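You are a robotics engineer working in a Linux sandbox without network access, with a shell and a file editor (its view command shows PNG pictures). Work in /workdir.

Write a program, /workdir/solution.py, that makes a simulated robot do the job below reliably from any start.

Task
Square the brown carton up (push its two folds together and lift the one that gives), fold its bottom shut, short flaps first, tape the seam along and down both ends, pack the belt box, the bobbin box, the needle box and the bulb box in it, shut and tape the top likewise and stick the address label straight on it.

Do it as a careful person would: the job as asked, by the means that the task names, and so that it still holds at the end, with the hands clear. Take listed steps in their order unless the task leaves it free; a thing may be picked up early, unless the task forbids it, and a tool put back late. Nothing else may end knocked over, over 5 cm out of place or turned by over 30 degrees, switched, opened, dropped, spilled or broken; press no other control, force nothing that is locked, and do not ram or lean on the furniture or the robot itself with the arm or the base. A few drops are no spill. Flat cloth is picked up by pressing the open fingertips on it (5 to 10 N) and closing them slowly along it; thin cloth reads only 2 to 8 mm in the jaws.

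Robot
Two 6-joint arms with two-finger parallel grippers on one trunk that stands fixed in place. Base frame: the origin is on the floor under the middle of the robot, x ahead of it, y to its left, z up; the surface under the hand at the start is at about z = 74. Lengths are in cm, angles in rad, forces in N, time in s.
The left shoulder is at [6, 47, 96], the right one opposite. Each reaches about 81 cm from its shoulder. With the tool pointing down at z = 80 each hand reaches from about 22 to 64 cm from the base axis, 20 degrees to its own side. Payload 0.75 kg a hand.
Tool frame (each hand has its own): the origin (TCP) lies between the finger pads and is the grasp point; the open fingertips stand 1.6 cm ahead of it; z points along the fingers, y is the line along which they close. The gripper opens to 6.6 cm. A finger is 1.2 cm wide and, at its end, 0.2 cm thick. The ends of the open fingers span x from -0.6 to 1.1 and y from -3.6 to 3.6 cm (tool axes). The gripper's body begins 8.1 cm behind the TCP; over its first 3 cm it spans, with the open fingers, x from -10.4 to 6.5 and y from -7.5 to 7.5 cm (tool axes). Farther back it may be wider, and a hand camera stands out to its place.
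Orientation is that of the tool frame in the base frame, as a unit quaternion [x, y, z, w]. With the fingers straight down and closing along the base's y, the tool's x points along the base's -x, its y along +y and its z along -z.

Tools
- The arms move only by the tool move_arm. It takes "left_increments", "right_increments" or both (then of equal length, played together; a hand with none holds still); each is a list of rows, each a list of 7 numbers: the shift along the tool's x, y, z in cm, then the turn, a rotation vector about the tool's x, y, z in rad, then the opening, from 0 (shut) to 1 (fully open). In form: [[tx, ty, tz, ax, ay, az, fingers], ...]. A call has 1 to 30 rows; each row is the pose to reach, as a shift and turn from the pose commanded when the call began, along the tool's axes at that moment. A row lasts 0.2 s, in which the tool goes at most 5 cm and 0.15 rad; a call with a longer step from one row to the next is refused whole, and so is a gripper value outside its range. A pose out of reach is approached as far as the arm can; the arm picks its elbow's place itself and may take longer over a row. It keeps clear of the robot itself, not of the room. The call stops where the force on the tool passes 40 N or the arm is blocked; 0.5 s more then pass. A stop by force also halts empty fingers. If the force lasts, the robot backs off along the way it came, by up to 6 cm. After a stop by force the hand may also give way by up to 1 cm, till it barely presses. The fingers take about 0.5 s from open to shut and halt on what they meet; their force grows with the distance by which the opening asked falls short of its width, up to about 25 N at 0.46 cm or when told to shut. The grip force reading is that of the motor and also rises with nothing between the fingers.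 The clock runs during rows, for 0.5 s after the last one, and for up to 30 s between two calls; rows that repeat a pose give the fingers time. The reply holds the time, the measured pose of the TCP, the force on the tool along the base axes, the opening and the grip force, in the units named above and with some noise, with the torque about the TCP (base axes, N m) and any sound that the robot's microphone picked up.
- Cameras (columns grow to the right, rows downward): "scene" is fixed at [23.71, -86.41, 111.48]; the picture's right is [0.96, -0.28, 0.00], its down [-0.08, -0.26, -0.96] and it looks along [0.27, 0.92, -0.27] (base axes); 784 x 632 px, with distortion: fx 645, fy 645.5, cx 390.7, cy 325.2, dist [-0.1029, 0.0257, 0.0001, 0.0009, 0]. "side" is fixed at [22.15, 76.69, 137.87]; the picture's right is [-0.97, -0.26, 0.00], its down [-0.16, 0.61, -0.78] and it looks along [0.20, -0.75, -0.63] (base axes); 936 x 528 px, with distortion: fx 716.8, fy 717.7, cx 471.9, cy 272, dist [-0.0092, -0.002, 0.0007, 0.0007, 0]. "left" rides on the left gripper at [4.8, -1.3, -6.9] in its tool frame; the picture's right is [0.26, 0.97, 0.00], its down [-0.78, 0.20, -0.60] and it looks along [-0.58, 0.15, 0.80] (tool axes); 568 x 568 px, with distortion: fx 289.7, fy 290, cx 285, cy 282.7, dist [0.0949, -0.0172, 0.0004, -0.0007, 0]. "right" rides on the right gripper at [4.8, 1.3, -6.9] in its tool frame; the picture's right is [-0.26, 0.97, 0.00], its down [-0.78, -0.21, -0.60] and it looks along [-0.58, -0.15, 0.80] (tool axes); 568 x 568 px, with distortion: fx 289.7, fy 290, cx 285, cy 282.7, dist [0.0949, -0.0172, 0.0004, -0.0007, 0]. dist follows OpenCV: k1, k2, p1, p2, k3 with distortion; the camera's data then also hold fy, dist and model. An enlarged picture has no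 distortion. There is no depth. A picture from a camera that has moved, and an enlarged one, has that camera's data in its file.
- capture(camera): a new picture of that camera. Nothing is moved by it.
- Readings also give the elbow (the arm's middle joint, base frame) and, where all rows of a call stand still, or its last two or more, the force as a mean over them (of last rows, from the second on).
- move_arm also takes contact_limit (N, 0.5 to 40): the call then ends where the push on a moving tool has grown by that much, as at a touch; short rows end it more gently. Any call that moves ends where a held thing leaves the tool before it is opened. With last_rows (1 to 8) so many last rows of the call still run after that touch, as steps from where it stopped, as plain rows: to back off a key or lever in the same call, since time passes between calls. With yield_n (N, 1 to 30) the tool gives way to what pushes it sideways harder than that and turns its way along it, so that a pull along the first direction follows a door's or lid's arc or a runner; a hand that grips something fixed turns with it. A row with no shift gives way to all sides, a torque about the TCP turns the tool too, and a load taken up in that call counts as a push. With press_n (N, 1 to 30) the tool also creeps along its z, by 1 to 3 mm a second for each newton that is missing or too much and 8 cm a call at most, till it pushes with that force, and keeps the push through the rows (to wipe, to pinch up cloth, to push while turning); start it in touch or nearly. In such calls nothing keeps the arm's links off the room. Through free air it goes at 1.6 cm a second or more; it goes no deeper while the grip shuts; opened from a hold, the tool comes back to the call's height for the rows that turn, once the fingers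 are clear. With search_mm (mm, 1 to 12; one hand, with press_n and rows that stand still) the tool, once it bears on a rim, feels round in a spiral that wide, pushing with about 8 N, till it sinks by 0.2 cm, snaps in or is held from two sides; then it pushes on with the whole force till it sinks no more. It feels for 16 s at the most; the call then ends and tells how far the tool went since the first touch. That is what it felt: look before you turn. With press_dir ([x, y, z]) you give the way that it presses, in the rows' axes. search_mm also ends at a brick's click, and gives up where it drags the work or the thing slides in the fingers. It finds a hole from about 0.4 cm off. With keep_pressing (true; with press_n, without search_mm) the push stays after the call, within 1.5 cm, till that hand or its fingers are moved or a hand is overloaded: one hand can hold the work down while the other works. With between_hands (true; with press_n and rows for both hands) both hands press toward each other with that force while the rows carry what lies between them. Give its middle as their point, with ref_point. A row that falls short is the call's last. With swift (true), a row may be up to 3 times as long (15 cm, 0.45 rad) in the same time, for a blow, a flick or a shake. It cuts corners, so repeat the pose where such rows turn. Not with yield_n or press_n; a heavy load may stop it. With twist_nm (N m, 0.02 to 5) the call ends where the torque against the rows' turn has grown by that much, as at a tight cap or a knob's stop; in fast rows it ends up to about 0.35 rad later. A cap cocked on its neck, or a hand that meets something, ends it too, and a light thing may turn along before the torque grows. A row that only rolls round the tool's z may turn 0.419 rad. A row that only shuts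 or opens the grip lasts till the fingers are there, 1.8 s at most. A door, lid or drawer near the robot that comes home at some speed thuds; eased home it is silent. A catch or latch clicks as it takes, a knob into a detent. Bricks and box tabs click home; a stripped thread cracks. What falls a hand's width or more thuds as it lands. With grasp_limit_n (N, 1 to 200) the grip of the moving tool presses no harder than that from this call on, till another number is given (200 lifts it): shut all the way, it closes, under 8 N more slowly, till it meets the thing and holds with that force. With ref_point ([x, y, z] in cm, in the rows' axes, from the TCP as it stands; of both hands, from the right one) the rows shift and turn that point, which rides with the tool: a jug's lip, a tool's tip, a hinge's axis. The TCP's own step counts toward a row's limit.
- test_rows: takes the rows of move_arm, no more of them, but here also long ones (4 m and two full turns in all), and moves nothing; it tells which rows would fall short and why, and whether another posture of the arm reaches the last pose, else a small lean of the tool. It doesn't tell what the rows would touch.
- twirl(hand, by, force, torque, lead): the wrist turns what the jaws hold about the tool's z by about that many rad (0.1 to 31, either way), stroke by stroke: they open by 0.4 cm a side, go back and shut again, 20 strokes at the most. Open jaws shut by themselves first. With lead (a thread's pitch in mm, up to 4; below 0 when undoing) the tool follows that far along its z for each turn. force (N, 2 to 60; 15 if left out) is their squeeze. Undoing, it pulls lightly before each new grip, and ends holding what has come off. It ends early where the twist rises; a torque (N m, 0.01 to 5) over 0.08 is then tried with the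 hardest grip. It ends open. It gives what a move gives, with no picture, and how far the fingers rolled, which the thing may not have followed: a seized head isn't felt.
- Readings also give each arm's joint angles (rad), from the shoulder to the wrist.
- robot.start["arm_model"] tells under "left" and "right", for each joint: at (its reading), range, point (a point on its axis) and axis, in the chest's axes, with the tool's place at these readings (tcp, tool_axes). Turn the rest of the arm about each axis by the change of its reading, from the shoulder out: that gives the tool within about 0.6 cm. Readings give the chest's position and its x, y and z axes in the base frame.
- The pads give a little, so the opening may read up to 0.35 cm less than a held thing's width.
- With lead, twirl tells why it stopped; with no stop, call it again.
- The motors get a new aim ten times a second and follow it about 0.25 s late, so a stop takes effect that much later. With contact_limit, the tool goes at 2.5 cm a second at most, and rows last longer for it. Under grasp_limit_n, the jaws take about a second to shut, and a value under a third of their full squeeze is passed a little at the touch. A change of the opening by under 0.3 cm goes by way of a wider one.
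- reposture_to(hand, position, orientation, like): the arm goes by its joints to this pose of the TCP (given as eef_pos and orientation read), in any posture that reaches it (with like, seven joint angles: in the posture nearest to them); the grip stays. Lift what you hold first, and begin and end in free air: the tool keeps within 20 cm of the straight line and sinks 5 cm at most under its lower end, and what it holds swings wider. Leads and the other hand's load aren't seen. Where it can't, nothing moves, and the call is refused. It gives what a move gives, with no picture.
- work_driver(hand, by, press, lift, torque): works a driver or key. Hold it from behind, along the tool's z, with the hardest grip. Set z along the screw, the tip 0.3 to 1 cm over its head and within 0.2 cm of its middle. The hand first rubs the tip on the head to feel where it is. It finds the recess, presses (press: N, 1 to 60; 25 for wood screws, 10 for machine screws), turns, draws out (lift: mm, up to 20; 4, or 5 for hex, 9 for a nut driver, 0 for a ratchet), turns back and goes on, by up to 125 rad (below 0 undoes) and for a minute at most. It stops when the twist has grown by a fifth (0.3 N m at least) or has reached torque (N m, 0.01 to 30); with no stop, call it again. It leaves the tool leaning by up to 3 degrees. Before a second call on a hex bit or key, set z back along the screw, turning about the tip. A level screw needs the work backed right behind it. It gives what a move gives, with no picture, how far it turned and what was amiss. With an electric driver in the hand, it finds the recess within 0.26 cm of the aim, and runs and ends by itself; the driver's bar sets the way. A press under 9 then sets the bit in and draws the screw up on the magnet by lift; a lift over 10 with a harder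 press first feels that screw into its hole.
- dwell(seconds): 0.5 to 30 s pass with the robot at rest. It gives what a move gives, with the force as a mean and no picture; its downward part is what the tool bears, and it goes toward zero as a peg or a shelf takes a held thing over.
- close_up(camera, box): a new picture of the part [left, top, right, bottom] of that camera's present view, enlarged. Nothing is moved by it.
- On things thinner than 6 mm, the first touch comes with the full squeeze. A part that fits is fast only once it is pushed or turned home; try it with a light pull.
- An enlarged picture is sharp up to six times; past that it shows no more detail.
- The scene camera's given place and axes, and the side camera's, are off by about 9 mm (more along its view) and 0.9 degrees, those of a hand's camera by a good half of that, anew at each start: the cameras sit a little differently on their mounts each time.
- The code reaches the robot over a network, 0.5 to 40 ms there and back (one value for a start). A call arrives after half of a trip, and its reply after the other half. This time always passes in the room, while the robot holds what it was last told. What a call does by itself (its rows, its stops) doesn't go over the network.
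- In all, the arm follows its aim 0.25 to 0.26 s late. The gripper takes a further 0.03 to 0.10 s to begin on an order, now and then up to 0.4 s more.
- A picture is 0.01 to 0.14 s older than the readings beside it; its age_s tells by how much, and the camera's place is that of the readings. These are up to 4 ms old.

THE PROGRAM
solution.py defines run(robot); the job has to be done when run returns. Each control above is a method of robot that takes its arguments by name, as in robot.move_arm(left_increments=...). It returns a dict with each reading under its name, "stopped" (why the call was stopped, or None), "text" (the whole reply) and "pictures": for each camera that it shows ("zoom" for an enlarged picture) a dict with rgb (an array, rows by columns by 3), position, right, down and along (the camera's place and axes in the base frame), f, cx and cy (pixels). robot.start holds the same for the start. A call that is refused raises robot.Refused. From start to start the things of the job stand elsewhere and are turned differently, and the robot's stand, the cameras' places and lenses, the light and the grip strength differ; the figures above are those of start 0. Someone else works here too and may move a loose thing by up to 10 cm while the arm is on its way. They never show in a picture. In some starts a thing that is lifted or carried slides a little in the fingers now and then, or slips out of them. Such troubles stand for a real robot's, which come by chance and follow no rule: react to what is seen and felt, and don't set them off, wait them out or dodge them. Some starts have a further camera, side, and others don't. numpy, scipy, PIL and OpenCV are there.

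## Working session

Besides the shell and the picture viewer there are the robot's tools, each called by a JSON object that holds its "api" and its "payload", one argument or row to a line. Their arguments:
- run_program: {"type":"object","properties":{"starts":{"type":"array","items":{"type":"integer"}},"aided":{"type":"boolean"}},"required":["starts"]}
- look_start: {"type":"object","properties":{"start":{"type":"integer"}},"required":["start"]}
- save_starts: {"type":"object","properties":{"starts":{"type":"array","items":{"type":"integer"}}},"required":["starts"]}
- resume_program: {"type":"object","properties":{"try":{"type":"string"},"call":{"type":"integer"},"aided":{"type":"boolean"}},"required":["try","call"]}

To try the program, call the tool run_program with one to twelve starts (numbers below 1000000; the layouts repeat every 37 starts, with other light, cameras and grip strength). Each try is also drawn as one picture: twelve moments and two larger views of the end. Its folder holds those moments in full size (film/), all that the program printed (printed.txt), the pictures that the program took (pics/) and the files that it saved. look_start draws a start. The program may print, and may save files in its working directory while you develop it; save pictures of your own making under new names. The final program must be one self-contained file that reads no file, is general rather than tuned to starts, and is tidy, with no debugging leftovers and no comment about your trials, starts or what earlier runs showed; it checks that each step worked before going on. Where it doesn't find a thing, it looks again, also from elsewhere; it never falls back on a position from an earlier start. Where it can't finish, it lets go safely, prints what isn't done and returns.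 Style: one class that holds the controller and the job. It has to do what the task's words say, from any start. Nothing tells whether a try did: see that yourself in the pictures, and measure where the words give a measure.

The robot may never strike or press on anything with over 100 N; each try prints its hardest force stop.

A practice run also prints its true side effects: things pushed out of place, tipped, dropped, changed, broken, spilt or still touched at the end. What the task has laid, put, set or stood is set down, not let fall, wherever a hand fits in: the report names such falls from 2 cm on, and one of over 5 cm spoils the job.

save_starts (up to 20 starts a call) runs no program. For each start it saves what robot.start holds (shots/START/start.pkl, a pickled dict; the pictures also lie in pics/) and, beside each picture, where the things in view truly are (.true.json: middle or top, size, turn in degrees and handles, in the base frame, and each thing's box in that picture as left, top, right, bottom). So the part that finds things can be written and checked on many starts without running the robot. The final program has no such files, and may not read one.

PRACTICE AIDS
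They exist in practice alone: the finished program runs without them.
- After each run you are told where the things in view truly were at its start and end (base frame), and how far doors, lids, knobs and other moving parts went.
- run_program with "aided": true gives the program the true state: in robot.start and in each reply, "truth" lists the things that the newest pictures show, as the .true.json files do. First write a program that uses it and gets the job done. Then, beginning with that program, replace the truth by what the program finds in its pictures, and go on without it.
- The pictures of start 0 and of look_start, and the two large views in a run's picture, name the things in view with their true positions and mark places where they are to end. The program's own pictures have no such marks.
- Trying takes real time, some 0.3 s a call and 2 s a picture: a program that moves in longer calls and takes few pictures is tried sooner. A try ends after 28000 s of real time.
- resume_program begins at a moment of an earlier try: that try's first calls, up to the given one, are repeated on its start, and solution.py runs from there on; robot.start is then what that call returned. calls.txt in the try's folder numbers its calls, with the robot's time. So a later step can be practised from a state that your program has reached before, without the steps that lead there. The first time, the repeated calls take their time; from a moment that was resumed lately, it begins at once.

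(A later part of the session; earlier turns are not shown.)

View /workdir/tmp/m.png

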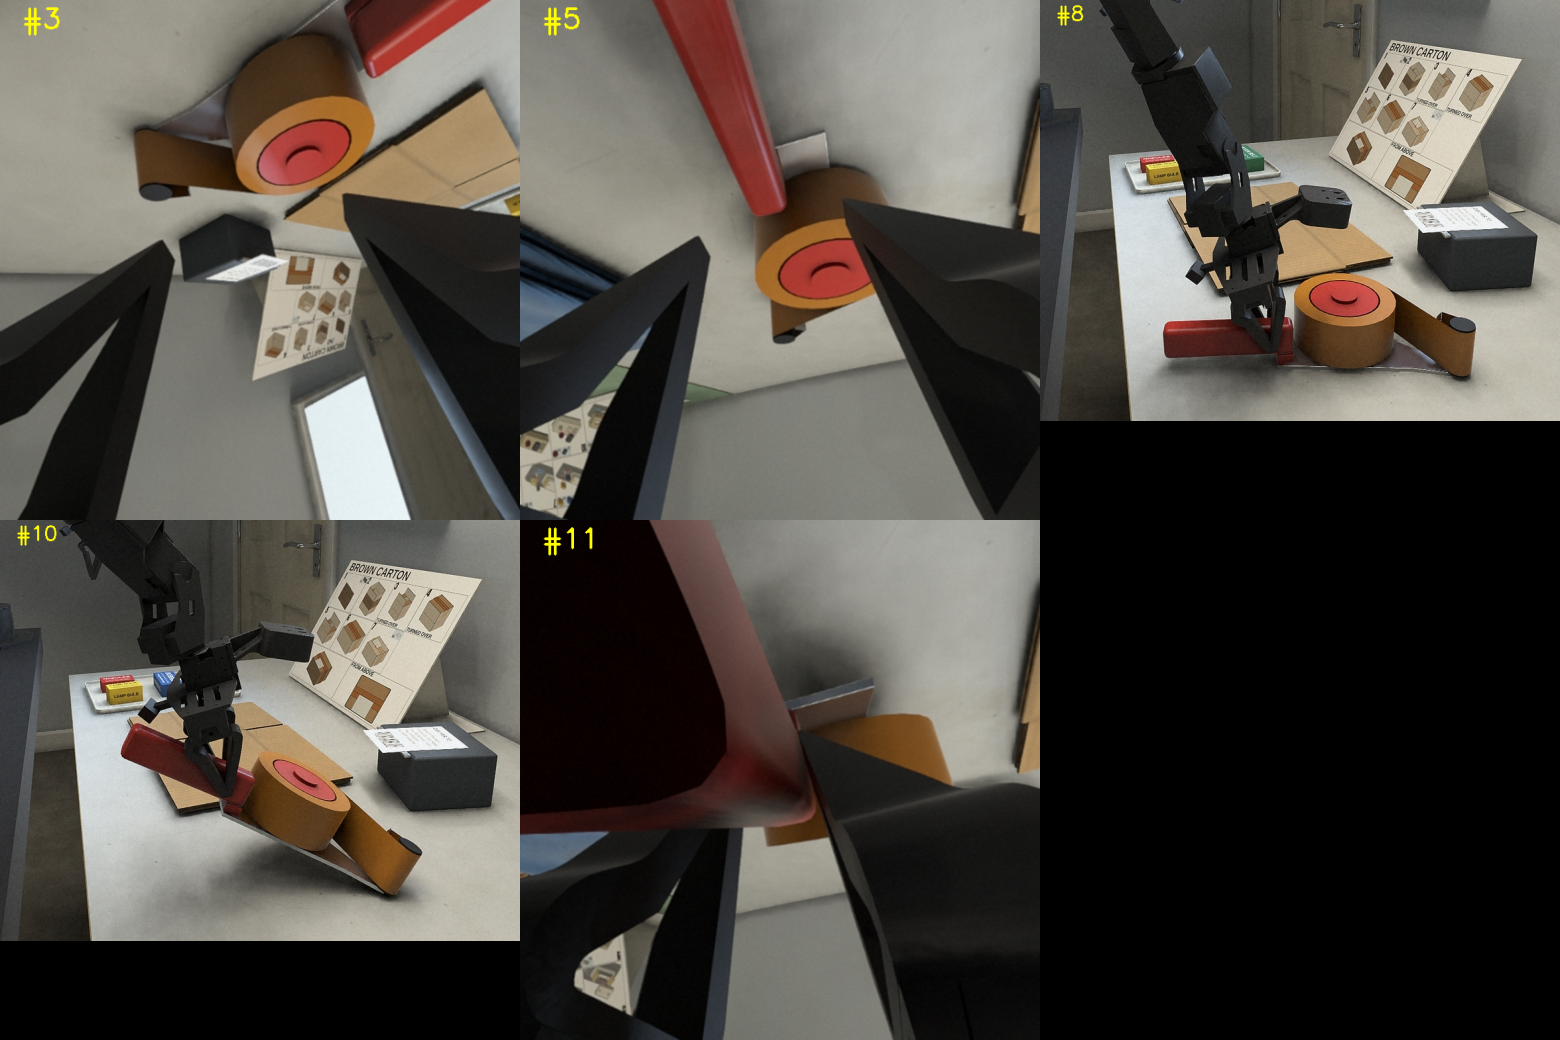

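```bash
cd /workdir; ls; ls runs; cat lib/core.py
```

```text
an1.py
an2.py
an3.py
an4.py
camerr.py
lib
mont.py
pics
runs
shots
solution.py
start0
summ.py
tmp
003_start0
004_start0
005_start0
006_start0
007_start0
008_start0
009_start0
010_start0
011_start0
012_start0
013_start0
014_start0
015_start0
016_start0
017_start0
018_start0
019_start0
020_start0
021_start0
022_start0
023_start0
024_start0
025_start0
026_start0
import numpy as np
import cv2
from scipy.optimize import least_squares
from scipy.spatial.transform import Rotation

LEFT, RIGHT = HANDS = ("left", "right")
X, Y, Z = np.eye(3)
TABLE = 74.0
JOINTS = [0, 1, 3, 4, 5, 6]
UPPER_ARM, FOREARM, HAND_LENGTH, ELBOW_OFFSET = 30.594, 30.0, 19.975, 0.1974
TOOL_IN_WRIST = np.array([[0.0, 0, 1], [0, 1, 0], [-1, 0, 0]])
TIP = 1.6
FULL_GAP = 6.6
rad = np.radians


class Stuck(Exception):
    pass


def unit(v):
    v = np.asarray(v, float)
    return v / np.linalg.norm(v)


def rot(v):
    return Rotation.from_rotvec(v).as_matrix()


def rotvec(R):
    return Rotation.from_matrix(R).as_rotvec()


def pose(p, R=None):
    T = np.eye(4)
    T[:3, 3] = p
    if R is not None:
        T[:3, :3] = R
    return T


def inv(T):
    return pose(-T[:3, :3].T @ T[:3, 3], T[:3, :3].T)


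def apply(T, points):
    return np.asarray(points, float) @ T[:3, :3].T + T[:3, 3]


def shift(T, d):
    return pose(T[:3, 3] + d, T[:3, :3])


def turn_about(T, point, v):
    R = rot(v)
    return pose(point - R @ point, R) @ T


def axes(z, y):
    z = unit(z)
    y = unit(y - z * (z @ y))
    return np.c_[np.cross(y, z), y, z]


def blend(A, B, s):
    return pose(A[:3, 3] + (B[:3, 3] - A[:3, 3]) * s, A[:3, :3] @ rot(rotvec(A[:3, :3].T @ B[:3, :3]) * s))


def tip(p, R, side=0.0):
    """The tool pose that has the fingertips' middle, or a point `side` cm off it along y, at p."""
    return pose(np.asarray(p, float) - TIP * R[:, 2] - side * R[:, 1], R)


def spin(axis, angles):
    """Rotation matrices about a coordinate axis, one for each angle."""
    R = np.zeros(np.shape(angles) + (3, 3))
    i, j = (axis + 1) % 3, (axis + 2) % 3
    R[..., axis, axis] = 1
    R[..., i, i] = R[..., j, j] = np.cos(angles)
    R[..., j, i] = np.sin(angles)
    R[..., i, j] = -R[..., j, i]
    return R


def block(centre, size, R=None):
    return pose(centre, R), np.asarray(size, float) / 2


def grid(xs, ys, zs, radius=0.0):
    return [(x, y, z, radius) for x in xs for y in ys for z in zs]


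def hand_spheres(opening):
    """Points with radii that outline the gripper, in the tool frame."""
    gap = opening * FULL_GAP / 2
    spheres = []
    for back in (0.0, 1.5, 3.0, 5.0, 6.7):
        wide, inner, outer = 0.6 + 0.32 * back, gap + 0.1 * back, gap + 0.2 + 0.38 * back
        spheres += grid((-wide, wide), (-outer, -inner, inner, outer), (TIP - back,))
    spheres += grid((-2.5, 1.5), np.linspace(-7.5, 7.5, 7), (-7.1, -9.9))
    spheres += grid((4.0, 6.2), (-2.4, 0.0, 2.4), (-6.7, -8.9))
    spheres += grid((-11.0, -8.5, -6.0), (-2.7, 0.0, 2.7), (-9.1, -13.7))
    spheres += grid((0.0,), (0.0,), (-12.0, -15.0, -18.0, -20.0), 3.4)
    return np.array(spheres)


def block_distance(points, solid):
    T, half = solid
    d = np.abs((points - T[:3, 3]) @ T[:3, :3]) - half
    return np.linalg.norm(np.maximum(d, 0), axis=-1) + np.minimum(d.max(axis=-1), 0)


class Arms:
    def __init__(self, robot):
        self.robot = robot
        self.last = robot.start
        chest = np.array(robot.start["chest position"])
        model = robot.start["arm_model"]
        self.shoulder = {h: chest + model[h]["point"][1] for h in HANDS}
        self.sense = {h: np.sign(model[h]["axis"][0][2]) for h in HANDS}
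        self.limits = np.array(model[LEFT]["range"])[JOINTS] + [0.1, -0.1]
        self.limits[4, 1] = 2.0
        self.offset = {h: np.zeros(6) for h in HANDS}
        self.opening = {h: 1.0 for h in HANDS}
        self.load = {h: np.zeros((0, 4)) for h in HANDS}
        self.drift = {h: np.zeros(6) for h in HANDS}
        self.commanded, self.aim = {}, {}
        for h in HANDS:
            self.resync(h)
        self.solids = {"table": block([70, 0, TABLE - 5], [94, 300, 10]),
                       "platform": block([-10, 0, 73.5], [57, 130, 20])}
        self.rng = np.random.default_rng(0)

    # ---- kinematics

    def chain(self, h, q):
        """Elbow, wrist, tool position and tool axes for joint angles q (any leading shape)."""
        q, s = np.asarray(q, float), self.sense[h]
        waist = spin(2, s * q[..., 0])
        elbow = self.shoulder[h] + UPPER_ARM * (waist @ spin(1, q[..., 1] + ELBOW_OFFSET))[..., 2]
        fore = waist @ spin(1, q[..., 1] + q[..., 2] - np.pi / 2)
        wrist = elbow + FOREARM * fore[..., 0]
        R = fore @ spin(0, s * q[..., 3]) @ spin(1, q[..., 4]) @ spin(0, s * q[..., 5]) @ TOOL_IN_WRIST
        return elbow, wrist, wrist + HAND_LENGTH * R[..., 2], R

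    def fk(self, h, q):
        return pose(*self.chain(h, q)[2:])

    def postures(self, h, T):
        """The joint angles (wrist bent either way) that reach T within the limits."""
        s = self.sense[h]
        w = T[:3, 3] - HAND_LENGTH * T[:3, 2] - self.shoulder[h]
        reach, d = np.hypot(w[0], w[1]), np.linalg.norm(w)
        if not 12 < d < UPPER_ARM + FOREARM - 0.3:
            return []
        q0 = s * np.arctan2(w[1], w[0])
        upper = np.arctan2(reach, w[2]) - np.arccos((UPPER_ARM ** 2 + d * d - FOREARM ** 2) / (2 * UPPER_ARM * d))
        bend = np.arccos((d * d - UPPER_ARM ** 2 - FOREARM ** 2) / (2 * UPPER_ARM * FOREARM))
        q1, q2 = upper - ELBOW_OFFSET, bend + ELBOW_OFFSET
        M = (spin(2, s * q0) @ spin(1, q1 + q2 - np.pi / 2)).T @ T[:3, :3] @ TOOL_IN_WRIST.T
        found = []
        for flip in (1, -1):
            q = np.array([q0, q1, q2, s * np.arctan2(flip * M[1, 0], -flip * M[2, 0]),
                          flip * np.arccos(np.clip(M[0, 0], -1, 1)), s * np.arctan2(flip * M[0, 1], flip * M[0, 2])])
            if np.all(q > self.limits[:, 0]) and np.all(q < self.limits[:, 1]):
                found.append(q)
        return found

    def follow(self, h, poses, q):
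        """Joint angles along closely spaced poses, starting from q; None if the arm cannot follow them."""
        path = []
        for T in poses:
            options = self.postures(h, T)
            if not options:
                return None
            best = min(options, key=lambda o: np.abs(o - q).max())
            if np.abs(best - q).max() > 0.7:
                return None
            q = best
            path.append(q)

    def joints(self, h):
        return np.array(self.last[h + "_joint angles"])[JOINTS] + self.offset[h]

    def at(self, h):
        return self.fk(h, self.joints(h))

    def goal(self, h):
        return self.fk(h, self.aim[h])

    def tip_at(self, h, side=0.0):
        return apply(self.at(h), [0, side, TIP])

    def gap(self, h):
        return self.last[h + "_finger_gap"]

    def resync(self, h):
        self.commanded[h] = pose(self.last[h + "_eef_pos"], Rotation.from_quat(self.last[h + "_orientation"]).as_matrix())
        self.aim[h] = self.joints(h)
        self.drift[h] = np.zeros(6)

    # ---- clearance

    def body(self, h, Q, opening=None):
        """Centres (poses x points x 3) and radii of the spheres that outline an arm and its load."""
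        elbow, wrist, p, R = self.chain(h, np.atleast_2d(Q))
        spheres = np.r_[hand_spheres(self.opening[h] if opening is None else opening), self.load[h]]
        hand = p[:, None] + np.einsum("nij,kj->nki", R, spheres[:, :3])
        along = np.linspace(0, 0.85, 6)[None, :, None]
        arm = elbow[:, None] * (1 - along) + wrist[:, None] * along
        return np.concatenate([hand, arm], 1), np.r_[spheres[:, 3], np.full(6, 3.4)]

    def clearance(self, h, Q, ignore=(), other=None, opening=None, detail=False):
        """The least distance to the known solids and to the other arm, for each row of joint angles."""
        points, radii = self.body(h, Q, opening)
        gaps = {name: (block_distance(points, solid) - radii).min(1)
                for name, solid in self.solids.items() if not name.startswith(tuple(ignore))}
        if "arm" not in ignore:
            mate = HANDS[h == LEFT]
            there, sizes = self.body(mate, self.aim[mate] if other is None else other)
            d2 = (points ** 2).sum(2)[:, :, None] + (there ** 2).sum(2)[:, None] - 2 * points @ there.transpose(0, 2, 1)
            gaps["arm"] = (np.sqrt(np.maximum(d2, 0)) - radii[:, None] - sizes).min((1, 2)) - 1.0
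        if detail:
            return gaps
        return np.min(list(gaps.values()), 0)

    def plan(self, h, target, margin=2.0, ignore=()):
        """A path by the joints from the present aim to the target angles that keeps clear of everything."""
        start = self.aim[h]
        weights = np.array([55, 55, 40, 18, 22, 12.0])
        ends = self.clearance(h, [start, target], ignore)

        def line(a, b):
            return np.linspace(a, b, int(np.linalg.norm((b - a) * weights) / 1.5) + 2)

        def free(a, b):
            Q = line(a, b)
            need = np.full(len(Q), margin)
            for end, gap in zip((start, target), ends):
                need = np.minimum(need, gap - 0.15 + 0.15 * np.linalg.norm((Q - end) * weights, axis=1))
            return np.all(self.clearance(h, Q, ignore) >= need)

        def raised(q):
            T, options = self.fk(h, q), [[]]
            for d in (Z * 6, -T[:3, 2] * 6 + Z * 2, Z * 14, -T[:3, 2] * 8 + Z * 12, Z * 24 - X * 4):
                path = self.follow(h, [shift(T, d * s) for s in (0.25, 0.5, 0.75, 1)], q)
                if path is not None and free(q, path[-1]):
                    options.append([path[-1]])
            return options

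        def length(nodes):
            return np.linalg.norm(np.diff(nodes, axis=0) * weights, axis=1).sum()

        if free(start, target):
            return [target]
        routes = [([start] + a, b + [target]) for a in raised(start) for b in raised(target)]
        for head, tail in sorted(routes, key=lambda r: length(r[0] + r[1])):
            if free(head[-1], tail[0]):
                return head[1:] + tail
        for attempt in range(400):
            head, tail = routes[self.rng.integers(len(routes))]
            via = (head[-1] + tail[0]) / 2 + self.rng.normal(size=6) * [0.3, 0.3, 0.3, 0.5, 0.5, 0.7] * (0.5 + attempt / 300)
            via = np.clip(via - [0, 0.2, 0, 0, 0, 0], *self.limits.T)
            if self.clearance(h, via, ignore)[0] > margin and free(head[-1], via) and free(via, tail[0]):
                return head[1:] + [via] + tail
        raise Stuck(f"no free way for the {h} hand")

    # ---- motion

    def call(self, name, **arguments):
        reply = getattr(self.robot, name)(**arguments)
        if "left_eef_pos" in reply:
            self.last = reply
        return reply

    def play(self, paths, hold=0, **options):
        """Runs rows of true joint angles, for one hand or both; tells whether they ran to their end."""
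        count = max(len(Q) for Q in paths.values()) + hold
        paths = {h: np.r_[Q, [Q[-1]] * (count - len(Q))] if count > len(Q) else np.array(Q) for h, Q in paths.items()}
        size = int(np.ceil(count / np.ceil(count / 30)))
        for first in range(0, count, size):
            rows, ends = {}, {}
            for h, Q in paths.items():
                base, rows[h + "_increments"] = inv(self.commanded[h]), []
                for q in Q[first:first + size]:
                    ends[h] = self.fk(h, self.motor_aim(h, q))
                    step = base @ ends[h]
                    rows[h + "_increments"].append([*map(float, step[:3, 3]), *map(float, rotvec(step[:3, :3])), float(self.opening[h])])
            reply = self.call("move_arm", **rows, **options)
            self.commanded.update(ends)
            if reply["stopped"]:
                for h in paths:
                    self.resync(h)
                return False
        return True

    def motor_aim(self, h, q):
        self.aim[h] = q
        return q - self.offset[h]

    def move(self, left=None, right=None, speed=8.0, turn=0.6, hold=0, grip=None, **options):
        """Moves the tools on straight lines through true poses; lists for both hands keep in step."""
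        ways = {h: list(way) if isinstance(way, list) else [way] for h, way in zip(HANDS, (left, right)) if way is not None}
        for h, opening in (grip or {}).items():
            self.opening[h] = opening
            ways.setdefault(h, [self.goal(h)])
        legs = max(len(way) for way in ways.values())
        ways = {h: [self.goal(h)] + way + way[-1:] * (legs - len(way)) for h, way in ways.items()}
        rows = np.max([[max(np.linalg.norm(b[:3, 3] - a[:3, 3]) / speed, np.linalg.norm(rotvec(a[:3, :3].T @ b[:3, :3])) / turn) / 0.2
                        for a, b in zip(way, way[1:])] for way in ways.values()], 0)
        marks = np.r_[0, np.cumsum(rows + 1e-6)]
        times = np.interp(np.linspace(0, marks[-1], int(np.ceil(marks[-1])) + 1)[1:], marks, np.arange(legs + 1))
        paths = {}
        for h, way in ways.items():
            poses = [blend(way[i], way[i + 1], t - i) for t in times for i in [min(int(t), legs - 1)]]
            paths[h] = self.follow(h, poses, self.aim[h])
            if paths[h] is None:
                raise Stuck(f"the {h} hand cannot follow its way")
        return self.play(paths, hold, **options)

    def travel(self, h, target, opening=None, margin=2.0, ignore=(), pace=1.0):
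        """Goes through free air to a pose or to joint angles."""
        if np.shape(target) == (4, 4):
            options = self.postures(h, target)
            if not options:
                raise Stuck(f"a pose is out of the {h} hand's reach")
            target = min(options, key=lambda q: np.abs(q - self.aim[h]).sum())
        if opening is not None:
            self.opening[h] = opening
        nodes = [self.aim[h]] + self.plan(h, target, margin, ignore)
        Q = np.concatenate([np.linspace(a, b, 60) for a, b in zip(nodes, nodes[1:])])
        p, R = self.chain(h, Q)[2:]
        turned = np.linalg.norm(rotvec(R[:-1].transpose(0, 2, 1) @ R[1:]), axis=1)
        cost = np.max([np.linalg.norm(np.diff(p, axis=0), axis=1) / 4.0, turned / 0.135, np.abs(np.diff(Q, axis=0)).max(1) / 0.2], 0)
        marks = np.r_[0, np.cumsum(cost / pace + 1e-9)]
        times = np.linspace(0, marks[-1], int(np.ceil(marks[-1])) + 1)[1:]
        if not self.play({h: np.array([np.interp(times, marks, column) for column in Q.T]).T}):
            raise Stuck(f"the {h} hand met something on its way")
```

```bash
cd /workdir; cat lib/dev.py; cat solution.py; cat runs/023_start0/solution.py
```

```text
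import pickle,os
from core import *
np.set_printoptions(precision=2,suppress=True,linewidth=200)
OFF0={'left':rad([-0.84,-0.66,0.18,1.59,0.91,-0.5]),'right':rad([-1.4,-0.12,-0.42,0.7,3.84,-3.76])}
class DevMix:
    n=0
    def setup(s,state=None,off=True):
        s.shots=[];s.truth={};s.log=[]
        if state:
            d=pickle.load(open('/workdir/runs/'+state+'.pkl','rb'))
            if 'K' in d:
                s.offset=d['dq'];s.commanded=d['cmd'];s.aim=d['q'];s.opening=d['open'];s.n=d['n'];s.last=d['last']
            else: s.__dict__.update(d)
        elif off:
            s.offset=dict(OFF0)
            for h in HANDS:s.resync(h)
        return s
    def save(s,name):
        d={k:v for k,v in s.__dict__.items() if k not in('robot','shots','log')};d['n']=s.n
        d['last']={k:v for k,v in s.last.items() if k!='pictures'}
        pickle.dump(d,open(name+'.pkl','wb'));print('saved',name,'at call',s.n)
    def call(s,name,**kw):
        s.n+=1;r=super().call(name,**kw)
        for t in r.get('truth',[]):s.truth[t['name']]=t
        if name=='move_arm':
            extra=[l for l in r['text'].split('\n') if not l.startswith(('left_','right_','chest','t:','stops so far')) and 'joints allow' not in l]
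            if extra: print('   !',s.n,str(extra)[:260])
            for h in HANDS:
                if h+'_increments' in kw:
                    s.log.append((h,s.n,s.aim[h].copy(),s.joints(h),s.drift[h].copy()))
                    if np.abs(s.joints(h)-s.aim[h]).max()>.3: print('   joint miss',h,s.joints(h),s.aim[h])
        return r
    def force(s,h): return np.array(s.last[h+'_contact_force'])
    def rep(s,tag='',hands=HANDS):
        print(tag,'#%d'%s.n,*[f"{h[0]}: tip {s.tip_at(h).round(1)} err {(s.at(h)[:3,3]-s.goal(h)[:3,3]).round(1)} F {s.force(h).round(0)} g {s.gap(h)}" for h in hands])
    def snap(s,*cams,tag='',quiet=False):
        s.truth={}
        for c in cams or('side','scene'):
            if isinstance(c,str): im=s.call('capture',camera=c)['pictures'][c]['rgb']
            else: im=s.call('close_up',camera=c[0],box=list(c[1]))['pictures']['zoom']['rgb']
            im=np.ascontiguousarray(im[...,::-1]);cv2.putText(im,f'{tag} #{s.n}',(8,30),0,1,(0,255,255),2);s.shots.append(im)
        if not quiet:s.show(tag)
    def show(s,tag=''):
        o=[]
        for n,t in sorted(s.truth.items()):
            if 'now' in t:
                if abs(t['now'])>.6 and n not in('brown carton back wall',): o.append(''.join(w[0] for w in n.split()[2:])+':%g'%t['now'])
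            elif n in('brown carton','red tape gun') or ('tape' in n):o.append(f"{n[-6:]}{t.get('centre')}y{t.get('yaw')}t{t.get('tilt')}")
        if o:print('   T',tag,' '.join(o))
    def sheet(s,cols=4,w=400):
        pickle.dump(s.log,open('log.pkl','wb'))
        ims=[cv2.resize(i,(w,int(i.shape[0]*w/i.shape[1])),interpolation=cv2.INTER_AREA) for i in s.shots]
        if not ims:return
        H=max(i.shape[0] for i in ims);cols=min(cols,len(ims));M=np.zeros((H*((len(ims)+cols-1)//cols),cols*w,3),np.uint8)
        for k,i in enumerate(ims):M[k//cols*H:k//cols*H+i.shape[0],k%cols*w:k%cols*w+w]=i
        cv2.imwrite('/workdir/tmp/m.png',M)
class Dev(DevMix,Arms): pass
class Fake:
    """offline stand-in for the robot"""
    def __init__(s,start=0): s.start=pickle.load(open(f'/workdir/shots/{start}/start.pkl','rb'))
import sys; sys.path.insert(0,'/workdir/lib')
from dev import *
SC=('scene',(160,160,700,630));SD=('side',(380,40,680,240))
def run(robot):
    c=Dev(robot).setup()
    try: job(c)
    finally: c.sheet(3,520)
def job(c):
    G=pose([42.5,-38.8,76.9],rot(Z*rad(-12)));gx,gy=G[:3,0],G[:3,1]
    c.travel(LEFT,pose([30,35,100],axes(-Z,Y)))
    for p,z in (([2,-12,14],[.3,.7,-1]),([10,9,9],[0,-1,-.8])):
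        z=G[:3,:3]@z
        for R in (axes(z,np.cross(Z,z)),axes(z,-np.cross(Z,z))):
            T=pose(apply(G,p),R)
            if c.postures(RIGHT,T): c.travel(RIGHT,T);c.snap('right',quiet=True);break
    R=axes(-Z+gx*.3,gy);p=apply(G,[-4.3,-1.7,-1.0])
    c.travel(RIGHT,tip(p-R[:,2]*8,R),opening=.8);c.snap('right',quiet=True)
    c.move(right=tip(p,R),hold=1);c.rep('down',[RIGHT]);c.save('open')
    c.move(grip={RIGHT:0},hold=4);c.rep('shut',[RIGHT]);print(c.last['right_grip_force']);c.snap(SC)
    c.move(right=tip(p+Z*10,R),hold=2);c.rep('up',[RIGHT]);c.snap(SC,'right');c.save('held')
import sys; sys.path.insert(0,'/workdir/lib')
from ctl import *
SC=('scene',(160,160,620,540));SD=('side',(440,200,620,380))
def run(robot):
    c=Ctl(robot)
    try: job(c)
    finally: c.sheet(4,400)
def frame(c):
    t=c.truth['brown carton'];yaw=rad(t['yaw']+90);u=rot([0,0,yaw])@Y;v=rot([0,0,yaw])@X
    M=np.array(t['centre']);M[2]=74.2
    return u,v,M+11*u,M-11*u,M-26*u
def job(c):
    yaw=rad(3.3);u=rot([0,0,yaw])@Y;v=rot([0,0,yaw])@X
    B=np.array([47.1,-9.6,74.2]);A=B+22*u;C=B-15*u
    RRf=lambda a:axes(-Z*np.cos(a)+u*np.sin(a),-v);RLf=lambda a:axes(-Z*np.cos(a)-u*np.sin(a),v)
    a=rad(52);RL=axes(v*np.sin(a)-Z*np.cos(a),v)
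    low=lambda p:tip(p+RL[:,1]*3.4,RL)
    E=A-u*12.5-v*12.65;E[2]=74
    RR=RRf(.45)
    c.move(left=low(E-v*1.5+Z*5),right=tip(C-u*2+Z*6,RRf(.3)),lg=1,rg=.7)
    c.move(left=low(E-v*1.5+Z*1.2),right=tip(C-u*2-Z*.1,RR),speed=6,hold=1);c.rep('down')
    lt=lambda:(c.tip_at('left')-c.at('left')[:3,1]*3.4).round(2)
    c.move(left=low(E+v*1.0+Z*1.0),speed=3,hold=1);print(lt())
    c.move(left=low(E+v*1.0-Z*.6),speed=3,hold=1);print(lt())
    pr=C+u*1.2+Z*.2+v*.1
    c.move(right=tip(pr,RR),speed=3,hold=1);c.rep('push')
    c.move(right=[tip(pr+Z*3+u*.2,RR),tip(pr+Z*6.5+u*.9,RR)],speed=3,hold=1);c.rep('lift');c.snap(SC)
    c.move(right=[tip(pr+Z*3+u*.2,RR),tip(pr,RR),tip(pr-u*2.5-Z*.2,RR)],speed=4,hold=1);c.rep('lower');c.snap(SC)
    c.move(left=[shift(c.goal['left'],Z*2.2),shift(c.goal['left'],Z*3-v*3)],speed=3);c.snap(SC,tag='unpin')
    u,v,A,B,C=frame(c);RL=RLf(.3)
    c.move(left=[shift(c.goal['left'],Z*8),tip(A+u*2+Z*10,RL),tip(A+u*2+Z*4,RL)],lg=.7)
    c.move(left=tip(A+u*2+Z*.1,RL),right=tip(C-u*1.5-Z*.1,RR),speed=5,hold=1);c.save('loose')
    c.move(left=tip(A-u*1.0+Z*.3-v*.5,RL),right=tip(C+u*1.8+Z*.2-v*.5,RR),speed=3,hold=1);c.rep('squeeze');c.snap(SC)
    for th,d in ((12,2),(20,2.5),(30,2.5),(45,2.5),(60,2)):
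        t=rad(th);p=B-u*15*np.cos(t)+Z*(15*np.sin(t)+.2)+u*d-v*d*.3
        c.move(right=tip(p,RR),speed=4,hold=1);c.rep(th);c.snap(SC)
    c.save('up')
```

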